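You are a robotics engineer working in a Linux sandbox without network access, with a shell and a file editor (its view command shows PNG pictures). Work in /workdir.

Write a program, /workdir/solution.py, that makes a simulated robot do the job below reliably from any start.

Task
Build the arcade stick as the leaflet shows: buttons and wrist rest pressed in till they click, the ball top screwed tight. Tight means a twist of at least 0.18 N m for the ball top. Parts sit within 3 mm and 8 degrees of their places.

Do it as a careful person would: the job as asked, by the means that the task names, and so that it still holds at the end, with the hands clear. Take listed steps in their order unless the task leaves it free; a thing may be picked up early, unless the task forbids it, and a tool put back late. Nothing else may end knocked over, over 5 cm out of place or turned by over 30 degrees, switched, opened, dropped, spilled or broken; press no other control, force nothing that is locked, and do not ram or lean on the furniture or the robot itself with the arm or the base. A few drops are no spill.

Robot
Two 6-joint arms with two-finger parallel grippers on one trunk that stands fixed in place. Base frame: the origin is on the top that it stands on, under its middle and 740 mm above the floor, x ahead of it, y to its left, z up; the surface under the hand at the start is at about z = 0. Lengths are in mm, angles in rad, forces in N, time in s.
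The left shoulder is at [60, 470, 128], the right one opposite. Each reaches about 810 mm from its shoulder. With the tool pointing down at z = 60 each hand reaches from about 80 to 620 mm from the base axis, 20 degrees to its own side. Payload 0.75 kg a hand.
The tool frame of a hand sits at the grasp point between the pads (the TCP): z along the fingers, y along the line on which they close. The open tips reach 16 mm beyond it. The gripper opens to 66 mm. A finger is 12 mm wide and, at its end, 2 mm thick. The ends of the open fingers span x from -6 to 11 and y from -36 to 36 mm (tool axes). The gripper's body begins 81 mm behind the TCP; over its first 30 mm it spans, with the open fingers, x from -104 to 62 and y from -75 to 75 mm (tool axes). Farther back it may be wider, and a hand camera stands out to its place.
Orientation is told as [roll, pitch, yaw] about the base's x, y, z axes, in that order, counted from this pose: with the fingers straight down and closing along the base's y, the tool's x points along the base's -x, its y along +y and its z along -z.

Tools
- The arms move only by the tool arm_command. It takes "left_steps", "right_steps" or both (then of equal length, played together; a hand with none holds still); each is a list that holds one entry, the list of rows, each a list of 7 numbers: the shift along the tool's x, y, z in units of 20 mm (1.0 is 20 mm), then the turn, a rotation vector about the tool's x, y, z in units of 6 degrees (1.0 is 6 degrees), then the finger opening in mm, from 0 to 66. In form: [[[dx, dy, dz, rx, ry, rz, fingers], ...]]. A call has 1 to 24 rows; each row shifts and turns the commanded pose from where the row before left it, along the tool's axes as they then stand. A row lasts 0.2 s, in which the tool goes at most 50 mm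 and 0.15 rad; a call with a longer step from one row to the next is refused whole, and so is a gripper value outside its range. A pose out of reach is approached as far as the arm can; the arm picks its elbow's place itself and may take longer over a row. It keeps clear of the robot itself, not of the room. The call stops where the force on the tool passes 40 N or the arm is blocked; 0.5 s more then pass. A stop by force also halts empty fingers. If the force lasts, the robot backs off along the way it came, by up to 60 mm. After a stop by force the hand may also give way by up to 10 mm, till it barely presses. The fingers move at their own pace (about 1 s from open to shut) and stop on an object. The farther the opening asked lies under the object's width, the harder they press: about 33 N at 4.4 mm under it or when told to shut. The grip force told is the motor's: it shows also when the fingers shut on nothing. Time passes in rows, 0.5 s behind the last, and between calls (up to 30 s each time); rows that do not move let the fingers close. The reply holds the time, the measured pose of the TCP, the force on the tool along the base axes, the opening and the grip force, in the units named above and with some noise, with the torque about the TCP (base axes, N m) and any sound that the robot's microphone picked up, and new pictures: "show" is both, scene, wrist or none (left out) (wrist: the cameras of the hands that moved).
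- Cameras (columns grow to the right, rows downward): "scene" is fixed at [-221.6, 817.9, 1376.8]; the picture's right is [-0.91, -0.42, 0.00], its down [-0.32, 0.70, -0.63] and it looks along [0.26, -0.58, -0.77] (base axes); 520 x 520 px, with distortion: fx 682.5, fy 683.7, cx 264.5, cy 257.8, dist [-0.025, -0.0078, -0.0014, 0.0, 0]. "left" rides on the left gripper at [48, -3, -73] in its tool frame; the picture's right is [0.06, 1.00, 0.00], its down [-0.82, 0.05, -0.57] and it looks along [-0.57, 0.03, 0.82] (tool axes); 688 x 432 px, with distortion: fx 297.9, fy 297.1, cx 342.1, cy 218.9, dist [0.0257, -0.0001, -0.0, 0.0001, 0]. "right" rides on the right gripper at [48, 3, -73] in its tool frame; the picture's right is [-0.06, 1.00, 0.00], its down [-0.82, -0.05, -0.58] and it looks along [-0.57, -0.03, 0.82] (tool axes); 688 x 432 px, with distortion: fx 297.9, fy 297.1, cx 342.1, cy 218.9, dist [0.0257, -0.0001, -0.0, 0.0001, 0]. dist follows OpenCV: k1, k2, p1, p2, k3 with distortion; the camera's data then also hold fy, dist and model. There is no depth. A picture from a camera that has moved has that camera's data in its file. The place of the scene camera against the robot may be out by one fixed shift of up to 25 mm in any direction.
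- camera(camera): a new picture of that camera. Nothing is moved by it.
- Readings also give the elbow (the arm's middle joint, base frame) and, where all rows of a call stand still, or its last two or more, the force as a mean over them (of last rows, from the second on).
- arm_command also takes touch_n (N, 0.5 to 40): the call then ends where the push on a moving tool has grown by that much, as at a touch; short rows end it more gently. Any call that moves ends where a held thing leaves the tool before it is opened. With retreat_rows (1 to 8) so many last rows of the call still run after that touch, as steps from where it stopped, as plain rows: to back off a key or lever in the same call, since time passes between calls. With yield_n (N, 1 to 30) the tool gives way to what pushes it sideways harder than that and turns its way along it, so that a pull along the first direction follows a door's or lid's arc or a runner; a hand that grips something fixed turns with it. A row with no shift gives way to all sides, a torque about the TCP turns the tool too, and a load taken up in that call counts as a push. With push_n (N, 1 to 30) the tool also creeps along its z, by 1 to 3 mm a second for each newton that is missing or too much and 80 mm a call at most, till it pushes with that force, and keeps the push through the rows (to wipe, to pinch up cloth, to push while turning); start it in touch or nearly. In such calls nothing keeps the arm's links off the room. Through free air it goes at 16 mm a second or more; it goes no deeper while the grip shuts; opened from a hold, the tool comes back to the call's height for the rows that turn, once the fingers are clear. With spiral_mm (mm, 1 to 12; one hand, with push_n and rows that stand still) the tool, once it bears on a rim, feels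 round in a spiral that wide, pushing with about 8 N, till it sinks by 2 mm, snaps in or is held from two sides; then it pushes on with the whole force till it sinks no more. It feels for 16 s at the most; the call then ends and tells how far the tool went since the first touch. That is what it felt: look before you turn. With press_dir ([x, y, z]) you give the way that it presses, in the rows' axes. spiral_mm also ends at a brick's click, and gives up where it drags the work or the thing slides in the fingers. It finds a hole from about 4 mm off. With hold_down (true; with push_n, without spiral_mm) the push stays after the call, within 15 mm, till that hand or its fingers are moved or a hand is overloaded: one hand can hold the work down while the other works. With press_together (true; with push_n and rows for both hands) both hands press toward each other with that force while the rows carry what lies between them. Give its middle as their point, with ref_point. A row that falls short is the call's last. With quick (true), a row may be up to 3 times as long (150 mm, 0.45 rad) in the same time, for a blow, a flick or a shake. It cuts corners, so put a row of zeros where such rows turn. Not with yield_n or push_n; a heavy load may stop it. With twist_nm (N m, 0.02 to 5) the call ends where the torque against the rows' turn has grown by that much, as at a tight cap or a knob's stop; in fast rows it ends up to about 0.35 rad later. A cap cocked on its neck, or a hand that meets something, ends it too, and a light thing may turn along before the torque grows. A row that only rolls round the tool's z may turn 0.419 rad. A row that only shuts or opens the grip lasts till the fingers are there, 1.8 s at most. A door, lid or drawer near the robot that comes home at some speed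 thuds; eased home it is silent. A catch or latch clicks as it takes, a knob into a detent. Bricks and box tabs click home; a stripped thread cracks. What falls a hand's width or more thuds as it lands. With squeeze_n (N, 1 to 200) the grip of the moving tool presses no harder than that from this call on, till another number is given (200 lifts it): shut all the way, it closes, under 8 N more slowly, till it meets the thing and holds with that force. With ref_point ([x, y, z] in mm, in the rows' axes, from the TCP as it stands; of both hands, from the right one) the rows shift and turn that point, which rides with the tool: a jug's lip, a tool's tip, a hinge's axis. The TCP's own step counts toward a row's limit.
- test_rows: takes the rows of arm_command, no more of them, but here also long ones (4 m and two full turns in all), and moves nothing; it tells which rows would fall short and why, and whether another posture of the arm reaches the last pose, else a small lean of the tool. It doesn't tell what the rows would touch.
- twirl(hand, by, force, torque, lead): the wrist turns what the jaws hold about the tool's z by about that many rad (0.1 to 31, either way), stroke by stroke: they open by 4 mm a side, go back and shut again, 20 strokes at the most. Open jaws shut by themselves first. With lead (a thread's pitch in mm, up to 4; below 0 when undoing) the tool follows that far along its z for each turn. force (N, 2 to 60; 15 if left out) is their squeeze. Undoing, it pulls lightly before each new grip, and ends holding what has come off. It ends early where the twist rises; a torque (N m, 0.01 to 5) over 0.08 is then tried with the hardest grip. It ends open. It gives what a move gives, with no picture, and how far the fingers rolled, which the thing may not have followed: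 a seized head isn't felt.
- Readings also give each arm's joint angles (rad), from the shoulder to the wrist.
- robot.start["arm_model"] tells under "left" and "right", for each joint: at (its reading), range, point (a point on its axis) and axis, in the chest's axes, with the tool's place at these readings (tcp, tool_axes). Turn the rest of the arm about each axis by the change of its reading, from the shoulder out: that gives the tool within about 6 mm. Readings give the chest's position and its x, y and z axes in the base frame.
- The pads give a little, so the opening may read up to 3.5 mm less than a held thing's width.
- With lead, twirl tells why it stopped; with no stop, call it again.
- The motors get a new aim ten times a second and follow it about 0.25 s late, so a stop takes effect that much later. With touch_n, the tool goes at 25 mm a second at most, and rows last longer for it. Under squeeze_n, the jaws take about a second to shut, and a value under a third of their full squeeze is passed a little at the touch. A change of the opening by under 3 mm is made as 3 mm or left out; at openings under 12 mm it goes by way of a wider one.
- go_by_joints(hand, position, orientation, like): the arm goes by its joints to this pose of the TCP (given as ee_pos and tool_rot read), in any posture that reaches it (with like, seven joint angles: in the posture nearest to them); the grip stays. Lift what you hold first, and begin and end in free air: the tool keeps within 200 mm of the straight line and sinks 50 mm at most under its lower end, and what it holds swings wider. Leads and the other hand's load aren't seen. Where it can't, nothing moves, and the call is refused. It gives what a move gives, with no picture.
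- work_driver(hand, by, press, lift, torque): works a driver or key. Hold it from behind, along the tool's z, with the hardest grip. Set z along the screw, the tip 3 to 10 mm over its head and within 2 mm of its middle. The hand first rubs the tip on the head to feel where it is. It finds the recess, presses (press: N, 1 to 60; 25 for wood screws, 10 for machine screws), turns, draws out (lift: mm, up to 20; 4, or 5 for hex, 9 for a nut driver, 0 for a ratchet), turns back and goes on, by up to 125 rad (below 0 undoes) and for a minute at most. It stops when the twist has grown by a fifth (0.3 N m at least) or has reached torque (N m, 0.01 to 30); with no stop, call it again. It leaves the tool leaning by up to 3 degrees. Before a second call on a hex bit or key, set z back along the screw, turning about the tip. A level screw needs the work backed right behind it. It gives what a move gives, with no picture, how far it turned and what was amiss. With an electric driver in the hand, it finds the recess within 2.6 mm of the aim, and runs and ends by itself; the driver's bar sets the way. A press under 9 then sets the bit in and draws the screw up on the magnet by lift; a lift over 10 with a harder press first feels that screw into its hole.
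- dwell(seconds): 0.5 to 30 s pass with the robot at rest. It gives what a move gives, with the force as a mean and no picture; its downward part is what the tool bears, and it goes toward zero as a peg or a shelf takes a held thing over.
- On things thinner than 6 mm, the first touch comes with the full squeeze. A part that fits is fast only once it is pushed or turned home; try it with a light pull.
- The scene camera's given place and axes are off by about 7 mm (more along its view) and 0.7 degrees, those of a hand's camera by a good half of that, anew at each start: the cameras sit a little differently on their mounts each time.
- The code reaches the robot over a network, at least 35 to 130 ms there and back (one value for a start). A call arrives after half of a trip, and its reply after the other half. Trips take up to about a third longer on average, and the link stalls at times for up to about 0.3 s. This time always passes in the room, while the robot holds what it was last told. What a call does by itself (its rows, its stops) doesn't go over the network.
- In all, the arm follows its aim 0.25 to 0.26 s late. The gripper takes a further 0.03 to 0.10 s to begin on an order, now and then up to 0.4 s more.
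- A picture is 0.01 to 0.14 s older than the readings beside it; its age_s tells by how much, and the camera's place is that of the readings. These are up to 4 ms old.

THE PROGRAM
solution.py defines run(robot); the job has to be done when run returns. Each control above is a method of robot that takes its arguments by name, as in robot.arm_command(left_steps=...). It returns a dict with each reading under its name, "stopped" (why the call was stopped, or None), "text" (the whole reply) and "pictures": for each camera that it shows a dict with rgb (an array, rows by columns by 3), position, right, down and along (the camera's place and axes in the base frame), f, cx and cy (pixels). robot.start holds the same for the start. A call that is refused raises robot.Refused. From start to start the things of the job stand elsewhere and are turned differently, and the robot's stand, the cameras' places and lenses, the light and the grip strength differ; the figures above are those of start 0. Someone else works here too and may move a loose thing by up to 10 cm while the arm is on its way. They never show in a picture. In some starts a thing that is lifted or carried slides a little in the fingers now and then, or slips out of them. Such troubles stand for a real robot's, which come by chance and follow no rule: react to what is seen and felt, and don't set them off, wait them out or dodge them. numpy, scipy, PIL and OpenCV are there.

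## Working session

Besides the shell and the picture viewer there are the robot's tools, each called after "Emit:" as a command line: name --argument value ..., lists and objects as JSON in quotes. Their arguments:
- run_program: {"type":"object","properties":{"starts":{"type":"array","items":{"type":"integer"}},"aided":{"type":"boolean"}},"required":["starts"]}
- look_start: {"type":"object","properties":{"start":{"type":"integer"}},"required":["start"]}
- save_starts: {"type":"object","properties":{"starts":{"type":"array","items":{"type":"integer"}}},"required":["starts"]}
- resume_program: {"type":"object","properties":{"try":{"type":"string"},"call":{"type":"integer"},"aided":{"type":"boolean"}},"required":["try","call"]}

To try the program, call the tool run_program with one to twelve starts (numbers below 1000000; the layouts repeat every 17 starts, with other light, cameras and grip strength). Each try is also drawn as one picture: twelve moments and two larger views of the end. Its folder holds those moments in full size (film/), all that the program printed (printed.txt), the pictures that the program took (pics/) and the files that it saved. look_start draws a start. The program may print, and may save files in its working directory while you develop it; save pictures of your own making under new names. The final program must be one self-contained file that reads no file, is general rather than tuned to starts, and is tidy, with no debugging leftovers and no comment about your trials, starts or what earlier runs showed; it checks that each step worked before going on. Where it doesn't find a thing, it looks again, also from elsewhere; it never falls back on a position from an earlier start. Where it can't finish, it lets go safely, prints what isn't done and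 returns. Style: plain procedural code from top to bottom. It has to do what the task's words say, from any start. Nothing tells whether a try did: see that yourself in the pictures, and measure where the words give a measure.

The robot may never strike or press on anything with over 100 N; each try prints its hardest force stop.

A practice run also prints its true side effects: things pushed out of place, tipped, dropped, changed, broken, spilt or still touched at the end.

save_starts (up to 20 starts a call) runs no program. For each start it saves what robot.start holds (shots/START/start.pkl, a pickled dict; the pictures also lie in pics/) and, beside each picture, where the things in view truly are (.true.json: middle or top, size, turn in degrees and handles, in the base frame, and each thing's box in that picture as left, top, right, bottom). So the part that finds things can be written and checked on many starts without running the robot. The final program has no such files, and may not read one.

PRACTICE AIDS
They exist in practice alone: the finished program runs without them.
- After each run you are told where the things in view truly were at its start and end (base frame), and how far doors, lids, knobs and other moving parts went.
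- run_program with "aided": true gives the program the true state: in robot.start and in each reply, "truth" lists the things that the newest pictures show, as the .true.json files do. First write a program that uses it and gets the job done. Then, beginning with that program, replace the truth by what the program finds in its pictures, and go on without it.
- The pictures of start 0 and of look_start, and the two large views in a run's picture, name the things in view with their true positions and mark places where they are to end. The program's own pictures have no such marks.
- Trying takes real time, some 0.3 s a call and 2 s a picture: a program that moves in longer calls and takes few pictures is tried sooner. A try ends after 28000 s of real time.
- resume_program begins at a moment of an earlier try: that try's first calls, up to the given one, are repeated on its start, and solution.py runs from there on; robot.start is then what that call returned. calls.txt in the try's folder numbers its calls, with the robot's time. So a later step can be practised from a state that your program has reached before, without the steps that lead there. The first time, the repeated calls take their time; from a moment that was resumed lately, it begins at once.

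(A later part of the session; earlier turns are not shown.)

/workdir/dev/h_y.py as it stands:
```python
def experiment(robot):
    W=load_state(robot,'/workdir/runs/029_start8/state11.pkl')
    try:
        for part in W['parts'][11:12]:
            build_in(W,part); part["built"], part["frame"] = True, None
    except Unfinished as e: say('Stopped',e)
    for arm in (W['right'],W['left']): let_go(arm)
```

View /tmp/a.png

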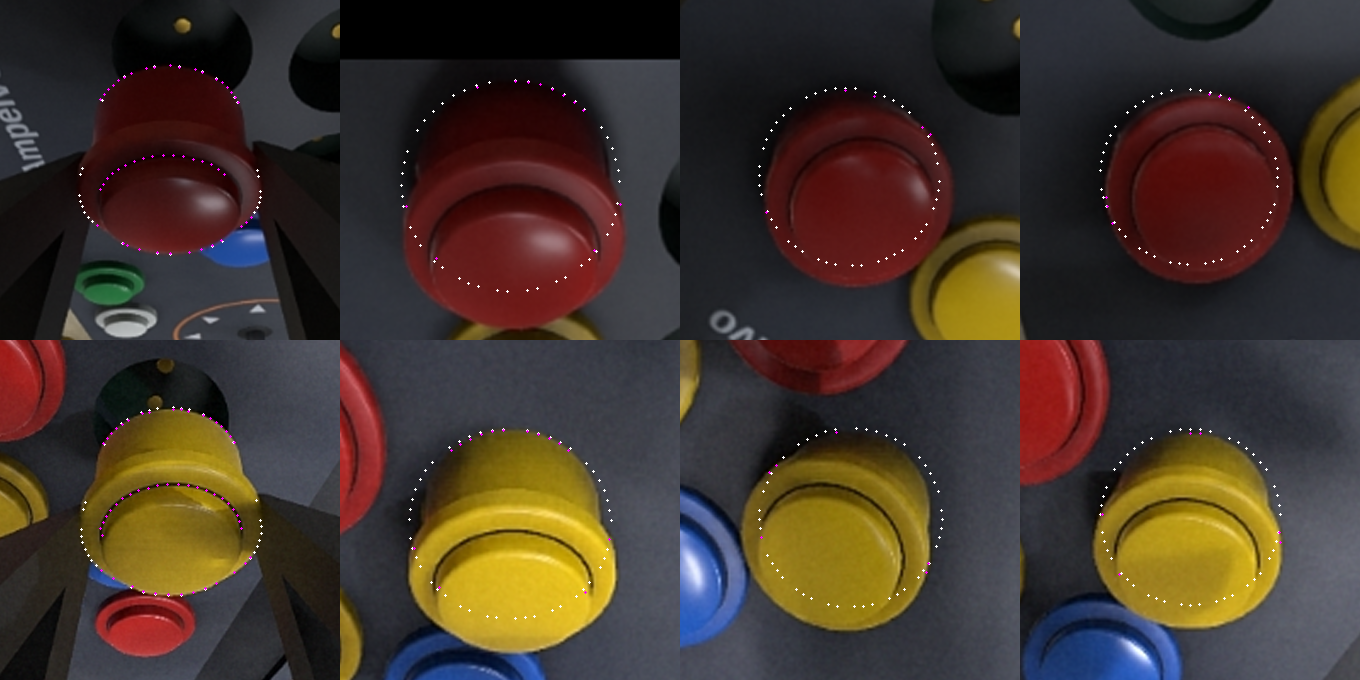

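```bash
cd /workdir; wc -l dev/src/*.py; cat dev/build.sh dev/res.sh dev/sum.sh
```

```text
   98 dev/src/10_geometry.py
  227 dev/src/20_arm.py
  162 dev/src/30_camera.py
  171 dev/src/40_case.py
  382 dev/src/50_parts.py
  125 dev/src/55_room.py
  201 dev/src/60_survey.py
  262 dev/src/70_handle.py
   57 dev/src/75_ball.py
  159 dev/src/80_build.py
   87 dev/src/85_screw.py
   93 dev/src/90_run.py
 2024 total
#!/bin/bash
cd /workdir; cat dev/src/*.py "$@" > solution.py; python3 -m py_compile solution.py && rm -rf __pycache__
#!/bin/bash
# res.sh RUN i : build a hook that resumes RUN at part i
cd /workdir
cat > dev/h_y.py <<P
def experiment(robot):
    W=load_state(robot,'/workdir/runs/$1/state$2.pkl')
    try:
        for part in W['parts'][$2:${3:-12}]:
            build_in(W,part); part["built"], part["frame"] = True, None
    except Unfinished as e: say('Stopped',e)
    for arm in (W['right'],W['left']): let_go(arm)
P
dev/build.sh dev/h_rec.py dev/h_y.py; grep "^== $2 " runs/$1/printed.txt
#!/bin/bash
# odd lines of runs
for r in "$@"; do echo "#### $r"; grep -v "heard: snap\|twist\|stroke\|torque grew" $r/printed.txt | grep -n "False\|None\|FAILED\|!\|search\|slipped\|Stopped\|built\|^end\|Error\|agree\|feel_for\|find_case" | grep -v "find_hole\|follow_case" | cut -c1-170; done
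```

```bash
cd /workdir; cat dev/src/00*.py dev/src/10*.py dev/src/20*.py dev/src/30*.py
```

```text
"""Builds the arcade stick as its leaflet shows.

The arms' readings are degrees off, so both arms are first calibrated against the case with their
hand cameras. Each part is then found, taken, measured in the fingers, set in its place and checked.
Lengths are in mm and angles in rad. Poses are 4 x 4 matrices in the base frame unless named otherwise.
"""
from itertools import product

import cv2
import numpy as np
from scipy.ndimage import map_coordinates
from scipy.optimize import least_squares
from scipy.spatial.transform import Rotation

UP = np.array([0.0, 0.0, 1.0])
TOOL_DOWN = np.diag([-1.0, 1.0, -1.0])


class Unfinished(Exception):
    """A step of the job that cannot be done."""


# ---------------------------------------------------------------- geometry

def turn(vector):
    return cv2.Rodrigues(np.asarray(vector, float))[0]


def turn_vector(matrix):
    return Rotation.from_matrix(matrix).as_rotvec()


def pose(position=(0, 0, 0), axes=np.eye(3)):
    result = np.eye(4)
    result[:3, :3], result[:3, 3] = axes, position
    return result


def inverse(frame):
    return pose(-frame[:3, :3].T @ frame[:3, 3], frame[:3, :3].T)


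def carry(frame, points):
    """Points given in a frame, told in its parent."""
    return np.asarray(points, float) @ frame[:3, :3].T + frame[:3, 3]


def shifted(frame, by):
    return pose(by) @ frame


def nudged(frame, change):
    """The frame shifted by change[:3] and turned about its origin by change[3:] degrees."""
    return pose(frame[:3, 3] + change[:3], turn(np.radians(change[3:])) @ frame[:3, :3])


def flat_pose(x, y, z, yaw):
    return pose((x, y, z), turn(UP * yaw))


def yaw_of(frame):
    return np.arctan2(frame[1, 0], frame[0, 0])


def tool_axes(yaw, pitch=0.0, roll=0.0):
    return Rotation.from_euler("xyz", [roll, pitch, yaw]).as_matrix() @ TOOL_DOWN


def unit(vectors):
    return vectors / (np.linalg.norm(vectors, axis=-1, keepdims=True) + 1e-12)


def square(columns):
    left, _, right = np.linalg.svd(np.column_stack(columns))
    return left @ right


def turn_onto(start, end):
    """The shortest turn that takes one direction to another."""
    axis = np.cross(start, end)
    if np.linalg.norm(axis) < 1e-9:
        axis = np.cross(start, np.eye(3)[np.argmin(np.abs(start))])
    return turn(unit(axis) * angle_between(start, end))


def angle_between(one, other):
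    return np.arccos(np.clip(unit(one) @ unit(other), -1, 1))


def wrapped(angle):
    return (angle + np.pi) % (2 * np.pi) - np.pi


def spokes(count):
    angles = np.arange(count) * 2 * np.pi / count
    return np.column_stack([np.cos(angles), np.sin(angles), np.zeros(count)])


# ---------------------------------------------------------------- arms

JOINTS = [0, 1, 3, 4, 5, 6]
LINK, WRIST = 303.0, 200.0
REACH = 584.0
TRAVEL_HEIGHT = 150.0
OPEN = 66.0
# How far the command must lead each joint to move it down (row 0) and up (row 1) its range,
# and what each metre of reach adds to that.
LEAD = np.array([[-1.5, 4, -13, -2, -3, -3], [1.5, 5, -1.5, 2, 1, 2.5]]) / 1000
LEAD_BY_REACH = np.array([[0, -74, 0, 0, 0, 0], [0, -22, 0, 0, 0, 0]]) / 1000
# How far from its goal each joint is left rather than turned back, and what the tool's misses weigh.
PLAY = np.array([1, 4, 4, 1, 1, 4]) / 1000
WEIGHTS = np.array([1, 1, 0.4, 40, 40, 20])


def make_arm(robot, name):
    start = robot.start
    model, picture = start["arm_model"][name], start["pictures"][name]
    chest = np.array(start["chest position"], float)
    arm = {
        "robot": robot, "name": name, "grip": OPEN, "heard": [], "adrift": True, "lens": picture,
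        "offsets": np.zeros(6), "gains": np.ones(3), "elbow limit": 505.0 if name == "right" else 540.0,
        "axes": unit(np.array(model["axis"], float)[JOINTS]),
        "points": np.array(model["point"], float)[JOINTS] + chest,
        "at": np.array(model["at"], float)[JOINTS],
        "range": np.array(model["range"], float)[JOINTS],
        "home": pose(model["tcp"] + chest, square(model["tool_axes"])),
        "lead": LEAD.copy(),
    }
    take_reading(arm, start)
    camera = pose(picture["position"], square([picture["right"], picture["down"], picture["along"]]))
    arm["given_mount"] = arm["mount"] = inverse(arm["read"]) @ camera
    arm["aim"] = arm["joints"] + leads(arm, arm["joints"]).mean(axis=0)
    return arm


def forward(arm, joints):
    """The tool's pose at these joint angles, and its Jacobian."""
    frame, axes, points = np.eye(4), np.empty((6, 3)), np.empty((6, 3))
    for i, (axis, point) in enumerate(zip(arm["axes"], arm["points"])):
        axes[i], points[i] = frame[:3, :3] @ axis, carry(frame, point)
        spin = turn(axis * (joints[i] - arm["at"][i]))
        frame = frame @ pose(point - spin @ point, spin)
    frame = frame @ arm["home"]
    return frame, np.vstack([np.cross(axes, frame[:3, 3] - points).T, axes.T])


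def solve_joints(arm, goal, joints):
    joints = np.array(joints, float)
    for _ in range(25):
        frame, jacobian = forward(arm, joints)
        miss = np.r_[goal[:3, 3] - frame[:3, 3], turn_vector(goal[:3, :3] @ frame[:3, :3].T)]
        step = np.linalg.lstsq(jacobian, miss, rcond=None)[0]
        joints += step * min(1.0, 0.5 / (np.abs(step).max() + 1e-12))
        if np.abs(step).max() < 1e-5:
            return joints
    return None


def wrist_reach(arm, frame):
    """The way from the shoulder to the wrist."""
    return frame[:3, 3] - WRIST * frame[:3, 2] - arm["points"][1]


def elbow_room(arm, frame):
    """How much farther the elbow, which folds back as the hand comes near, may go toward the wall."""
    reach = wrist_reach(arm, frame)
    rise = np.arctan2(reach[2], np.hypot(*reach[:2])) + np.arccos(min(np.linalg.norm(reach) / (2 * LINK), 1))
    return arm["elbow limit"] - abs(arm["points"][1][1] + LINK * np.cos(rise) * unit(reach[:2])[1])


def posture(arm, goal):
    """The joint readings that put the tool truly at a pose, or None where it is out of reach."""
    reach = wrist_reach(arm, goal)
    if np.linalg.norm(reach) > REACH or np.hypot(*reach[:2]) < 100 or elbow_room(arm, goal) < 0:
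        return None
    side = arm["axes"][0][2]
    heading = np.arctan2(reach[1], reach[0])
    yaw = np.arctan2(-goal[0, 1], goal[1, 1])
    joints = solve_joints(arm, goal, [side * heading, 0.2, 1.5, 0.0, 1.4, side * wrapped(heading - yaw)])
    if joints is None:
        return None
    joints = wrapped(joints - arm["offsets"])
    inside = (joints > arm["range"][:, 0] + 0.15) & (joints < arm["range"][:, 1] - 0.15)
    return joints if inside.all() and joints[4] > 0.2 and abs(joints[3]) < 1.7 else None


def take_reading(arm, reply):
    name = arm["name"]
    roll, pitch, yaw = reply[name + "_tool_rot"]
    arm["read"] = pose(reply[name + "_ee_pos"], tool_axes(yaw, pitch, roll))
    rough = np.array(reply[name + "_joint angles"], float)[JOINTS]
    fine = solve_joints(arm, arm["read"], rough)
    arm["joints"] = fine if fine is not None and np.abs(fine - rough).max() < 0.02 else rough
    arm["width"] = reply[name + "_width"]
    arm["force"] = np.array(reply.get(name + "_mean force", reply[name + "_wrist_force"]), float)
    arm["twist"] = -arm["read"][:3, 2] @ reply[name + "_ft_torque"]
    arm["reply"] = reply
    arm["heard"] += [line for line in reply.get("text", "").splitlines() if line.startswith("heard")]


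def tool_pose(arm):
    """Where the tool truly is."""
    return forward(arm, arm["joints"] + arm["offsets"])[0]


def off_by(arm, goal):
    return np.linalg.norm((tool_pose(arm) - goal)[:3, 3] * WEIGHTS[:3])


def rows_along(frames, grip):
    rows = []
    for before, after in zip(frames, frames[1:]):
        step = inverse(before) @ after
        rows.append([*step[:3, 3] / 20, *np.degrees(turn_vector(step[:3, :3])) / 6, grip])
    return [[float(value) for value in row] for row in rows]


def path_between(arm, start, end, stride):
    """Poses from one set of joint angles to another: straight but for the elbow's sake, never round a joint's stop."""
    first, last = forward(arm, start)[0][:3, 3], forward(arm, end)[0][:3, 3]
    count = int(max(1, np.ceil(np.linalg.norm(last - first) / stride)))
    while True:
        frames = [pose(first + share * (last - first), forward(arm, start + share * (end - start))[0][:3, :3])
                  for share in np.linspace(0, 1, count + 1)]
        least = min(0.0, elbow_room(arm, frames[0]), elbow_room(arm, frames[-1])) - 2
        for frame in frames:
            while elbow_room(arm, frame) < least and np.linalg.norm(wrist_reach(arm, frame)) < REACH - 100:
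                frame[:2, 3] += 3 * unit(wrist_reach(arm, frame)[:2])
        steps = [np.linalg.norm((a - b)[:3, 3]) for a, b in zip(frames, frames[1:])]
        turns = [np.linalg.norm(turn_vector(a[:3, :3].T @ b[:3, :3])) for a, b in zip(frames, frames[1:])]
        if max(turns) < 0.14 and max(steps) < 48:
            return frames
        count = max(count + 1, int(count * max(turns) / 0.14))


def send(arm, rows, **options):
    """Plays rows; tells whether they all ran."""
    for first in range(0, len(rows), 24):
        reply = arm["robot"].arm_command(**{arm["name"] + "_steps": [rows[first:first + 24]]}, **options)
        take_reading(arm, reply)
        if reply["stopped"] or "approached as far as" in reply["text"]:
            arm["aim"], arm["adrift"] = arm["joints"].copy(), True
            return False
    return True


def still_rows(arm, count):
    return [[0.0] * 6 + [float(arm["grip"])] for _ in range(count)]


def leads(arm, joints):
    return arm["lead"] + LEAD_BY_REACH * np.hypot(*wrist_reach(arm, forward(arm, joints)[0])[:2]) / 1000


def aim_for(arm, goal, free):
    """The joint command that brings the tool to rest at a goal against the joints' friction."""
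    gap, lead, (down, up) = goal - arm["joints"], arm["aim"] - arm["joints"], leads(arm, goal)
    stays = (np.abs(gap) < PLAY) & (gap * (lead - (down + up) / 2) < 0)
    if not stays.all():
        jacobian = forward(arm, goal + arm["offsets"])[1] * WEIGHTS[:, None]
        gap[~stays] += np.linalg.lstsq(jacobian[:, ~stays], jacobian[:, stays] @ gap[stays], rcond=None)[0]
    # A joint that sticks just short of its goal is urged harder.
    urged = free & (np.abs(gap) < 0.012)
    going = np.where(gap > 0, np.where(urged, np.maximum(lead, up), up), np.where(urged, np.minimum(lead, down), down))
    resting = np.clip(lead, 0.8 * down + 0.2 * up, 0.2 * down + 0.8 * up) if free else lead
    return arm["joints"] + np.where(stays | (np.abs(gap) < 0.0006), resting, gap + going)


def move(arm, goal, stride=40.0, free=True, **options):
    """Takes the tool straight to a true pose; tells whether nothing stopped it. Free moves teach the friction."""
    joints = posture(arm, goal)
    if joints is None:
        return False
    before, aim = arm["joints"], aim_for(arm, joints, free)
    rows = rows_along(path_between(arm, arm["aim"], aim, stride), arm["grip"])
    arm["aim"] = aim
    if not send(arm, rows + still_rows(arm, 1), **options):
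        return False
    moved = arm["joints"] - before
    if free and not arm["adrift"] and np.abs(moved).max() < 0.3:
        error = np.clip(aim - arm["joints"] - leads(arm, joints), -0.008, 0.008)
        error *= np.array([moved < -0.004, moved > 0.004])
        arm["lead"] += 0.08 * (error.sum(axis=0) + error / 2)
    return True


def renew_aim(arm):
    """Makes the commanded pose known again after a call that left it open. Only in free air."""
    aim = arm["joints"] + leads(arm, arm["joints"]).mean(axis=0)
    frame = forward(arm, aim)[0]
    angles = Rotation.from_matrix(frame[:3, :3] @ TOOL_DOWN).as_euler("xyz")
    try:
        take_reading(arm, arm["robot"].go_by_joints(
            hand=arm["name"], position=frame[:3, 3].tolist(), orientation=angles.tolist(),
            like=np.insert(aim, 2, 0.0).tolist()))
    except arm["robot"].Refused:
        return
    arm["aim"], arm["adrift"] = aim, False


def set_grip(arm, opening, **options):
    arm["grip"] = float(np.clip(opening, 0, OPEN))
    send(arm, still_rows(arm, 3), **options)


def settle(arm, goal, within=0.4, stride=20.0):
    """Takes the tool to a pose and corrects it until it is that near; tells whether nothing was in the way."""
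    for attempt in range(7):
        if not move(arm, goal, stride) or np.linalg.norm(arm["force"]) > 20:
            return False
        if off_by(arm, goal) < within * (1 + attempt / 4):
            return True
    return off_by(arm, goal) < 3


def withdraw(arm, by):
    """Moves the hand off what it may touch, and makes its commanded pose known again."""
    for share in (1.0, 0.6, 0.3):
        if posture(arm, shifted(tool_pose(arm), share * by)) is not None:
            move(arm, shifted(tool_pose(arm), share * by), 8.0)
            break
    if arm["adrift"]:
        renew_aim(arm)


# ---------------------------------------------------------------- pictures

# Corners of one finger in the tool frame, y counted outward from the inner face of its tip.
TIP_FRONT, TIP_REAR, TIP_OUTER = (8.1, 0.0, 15.8), (-1.5, 0.0, 15.8), (8.1, 2.7, 15.8)
FINGER_FRONT, FINGER_REAR = (15.65, 17.0, -20.0), (-17.6, 4.4, -30.0)
# Level maps of the table.
MAP_CELL, MAP_CORNER, MAP_SHAPE = 3.0, np.array([-150.0, -720.0]), (400, 300)
MAP_SPOTS = np.stack([*np.mgrid[:MAP_SHAPE[0], :MAP_SHAPE[1]][::-1] * MAP_CELL + MAP_CORNER[:, None, None],
                      np.zeros(MAP_SHAPE)], axis=-1)


def make_view(arm, picture):
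    return {"arm": arm, "picture": picture, "joints": arm["joints"], "width": arm["width"], "layers": {},
            "tool": tool_pose(arm), "camera": tool_pose(arm) @ arm["mount"], "mount": arm["mount"]}


def look(arm):
    reply = arm["robot"].camera(camera=arm["name"])
    return make_view(arm, reply["pictures"][arm["name"]])


def project(view, points, camera=None):
    picture = view["picture"]
    camera = view["camera"] if camera is None else camera
    local = (np.reshape(points, (-1, 3)) - camera[:3, 3]) @ camera[:3, :3]
    x, y = (local[:, :2] / np.maximum(local[:, 2:], 1e-3)).T
    k1, k2, p1, p2 = picture["dist"][:4]
    r2 = np.minimum(x * x + y * y, 4.0)
    scale = 1 + k1 * r2 + k2 * r2 * r2
    pixels = np.column_stack([(x * scale + 2 * p1 * x * y + p2 * r2) * picture["f"] + picture["cx"],
                              (y * scale + 2 * p2 * x * y + p1 * r2) * picture["fy"] + picture["cy"]])
    pixels[local[:, 2] < 1] = -1e4
    return np.clip(pixels, -1e4, 1e4)


def rays(view, pixels):
    picture = view["picture"]
    lens = np.array([[picture["f"], 0, picture["cx"]], [0, picture["fy"], picture["cy"]], [0, 0, 1]])
    flat = cv2.undistortPoints(np.reshape(pixels, (-1, 1, 2)).astype(float), lens, np.array(picture["dist"], float))
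    return unit(np.column_stack([flat[:, 0], np.ones(len(flat))])) @ view["camera"][:3, :3].T


def at_height(view, pixels, height):
    """Where the rays through these pixels meet a level plane."""
    ways, eye = rays(view, pixels), view["camera"][:3, 3]
    return eye + ways * ((height - eye[2]) / np.minimum(ways[:, 2], -0.02))[:, None]


def finger_edges(width):
    """Points on the fingers' outline in the tool frame, each edge's direction, and its side."""
    points, tangents = [], []
    for side in (1, -1):
        for start, end, count, sense in ((TIP_OUTER, FINGER_FRONT, 14, 1), (TIP_REAR, FINGER_REAR, 14, -1),
                                         (TIP_FRONT, TIP_REAR, 4, -1)):
            start, end = (np.add(corner, (0, width / 2, 0)) * (1, side, 1) for corner in (start, end))
            points.append(start + np.linspace(0.15, 0.85, count)[:, None] * (end - start))
            tangents.append(np.tile(unit(end - start) * sense * side, (count, 1)))
    return np.vstack(points), np.vstack(tangents)


def clear_of_fingers(view, margin=3):
    """Mask of the pixels that the fingers do not cover."""
    mask = np.ones(view["picture"]["rgb"].shape[:2], np.uint8)
    front, rear = np.subtract(FINGER_FRONT, TIP_OUTER), np.subtract(FINGER_REAR, TIP_REAR)
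    blade = [TIP_FRONT, TIP_REAR, TIP_REAR + 2.0 * rear, (10, 60, -66), TIP_OUTER + 2.2 * front, TIP_OUTER]
    knuckle = [(26 + 9.5 * x, y, -59 + 10.5 * z) for x, z, _ in spokes(12) for y in (5, 27)]
    for side in (1, -1):
        for corners in (blade, knuckle):
            points = (np.array(corners, float) + (0, view["width"] / 2, 0)) * (1, side, 1)
            pixels = project(view, points, view["mount"])
            hull = cv2.convexHull(np.round(pixels[pixels[:, 0] > -1e4]).astype(np.int32))
            cv2.fillConvexPoly(mask, hull, 0)
    return cv2.erode(mask, np.ones((2 * margin + 1,) * 2, np.uint8)) > 0


def inside(mask, pixels, border=2):
    columns, rows = np.round(pixels).astype(int).T
    within = (columns >= border) & (rows >= border) & (columns < mask.shape[1] - border) & (rows < mask.shape[0] - border)
    return within & mask[np.where(within, rows, 0), np.where(within, columns, 0)]


def colours(view):
    """The picture, lightly smoothed, with the camera's colour cast taken out."""
    return cv2.GaussianBlur(view["picture"]["rgb"].astype(np.float32), (0, 0), 0.7) * view["arm"]["gains"].astype(np.float32)


def sample(image, pixels):
    return map_coordinates(image, [pixels[..., 1], pixels[..., 0]], order=1, mode="nearest")


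def edge_normals(view, points, tangents, camera=None):
    """Pixels of edge points and the unit normals there, to the left of each tangent in the picture."""
    pixels = project(view, points, camera)
    along = unit(project(view, points + 0.3 * tangents, camera) - pixels)
    return pixels, np.column_stack([along[:, 1], -along[:, 0]])


def rises(image, pixels, normals, offsets):
    """How steeply an image rises along each normal at each of the offsets."""
    spots = pixels[:, None] + normals[:, None] * np.broadcast_to(offsets, (len(pixels), np.shape(offsets)[-1]))[..., None]
    return sample(image, spots + 0.8 * normals[:, None]) - sample(image, spots - 0.8 * normals[:, None])


def peaks(strength, offsets):
    """For each row of strengths the offset of its best peak, near peaks preferred, and its height."""
    rows, last = np.arange(len(strength)), len(offsets) - 2
    best = np.argmax(strength * np.exp(-0.8 * (offsets / offsets[-1]) ** 2), axis=1)
    for _ in range(3):
        best = np.clip(best, 1, last)
        best += np.argmax([strength[rows, best + step] for step in (-1, 0, 1)], axis=0) - 1
    real = (best >= 1) & (best <= last)
    best = np.clip(best, 1, last)
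    before, top, after = (strength[rows, best + step] for step in (-1, 0, 1))
    shift = np.clip(0.5 * (before - after) / np.minimum(before - 2 * top + after, -1e-9), -1, 1)
    return offsets[best] + shift * (offsets[1] - offsets[0]), np.where(real, top, 0.0)


def misses(view, edges, camera=None, frame=None):
    """Distances in pixels from model points to the picture's edges that were matched to them."""
    points, found, normals = edges
    points = points if frame is None else carry(frame, points)
    return ((project(view, points, camera) - found) * normals).sum(axis=1)


def joined(edges, more):
    return tuple(np.vstack(pair) for pair in zip(edges, more))


def robust_fit(errors, priors, start, scale):
    """Least squares that outliers among the errors do not sway."""
    values = np.array(start, float)
    for _ in range(4):
        error = errors(values)
        weights = np.r_[1 / np.sqrt(1 + (error / scale) ** 2), np.ones(len(priors(values)))]
        now = np.r_[error, priors(values)]
        slopes = np.column_stack([(np.r_[errors(values + step), priors(values + step)] - now) / 0.01
                                  for step in 0.01 * np.eye(len(values))])
        values -= np.linalg.lstsq(slopes * weights[:, None], now * weights, rcond=None)[0]
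    return values


def level_map(view, image, height):
    """An image laid out on a level plane, rows along y and columns along x, and where it is known."""
    pixels = project(view, MAP_SPOTS + height * UP)
    known = inside(clear_of_fingers(view, 6), pixels).reshape(MAP_SHAPE)
    pixels = pixels.reshape(*MAP_SHAPE, 2).astype(np.float32)
    return cv2.remap(image, pixels[..., 0], pixels[..., 1], cv2.INTER_LINEAR), known


def best_placement(maps, templates, size, yaws):
    """The score and the level pose at which templates, given by along and across, match level maps best."""
    half = int(size / MAP_CELL)
    ys, xs = np.mgrid[-half:half + 1, -half:half + 1] * MAP_CELL
    best = (-np.inf, None)
    for yaw in np.radians(yaws):
        layouts = templates(xs * np.cos(yaw) + ys * np.sin(yaw), ys * np.cos(yaw) - xs * np.sin(yaw))
        score = sum(cv2.filter2D(np.float32(image), -1, np.float32(layout), borderType=cv2.BORDER_CONSTANT)
                    for image, layout in zip(maps, layouts))
        _, top, _, (column, row) = cv2.minMaxLoc(score)
        if top > best[0]:
            best = (top, flat_pose(*MAP_SPOTS[row, column], yaw))
    return bestcat: 'dev/src/00*.py': No such file or directory
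```

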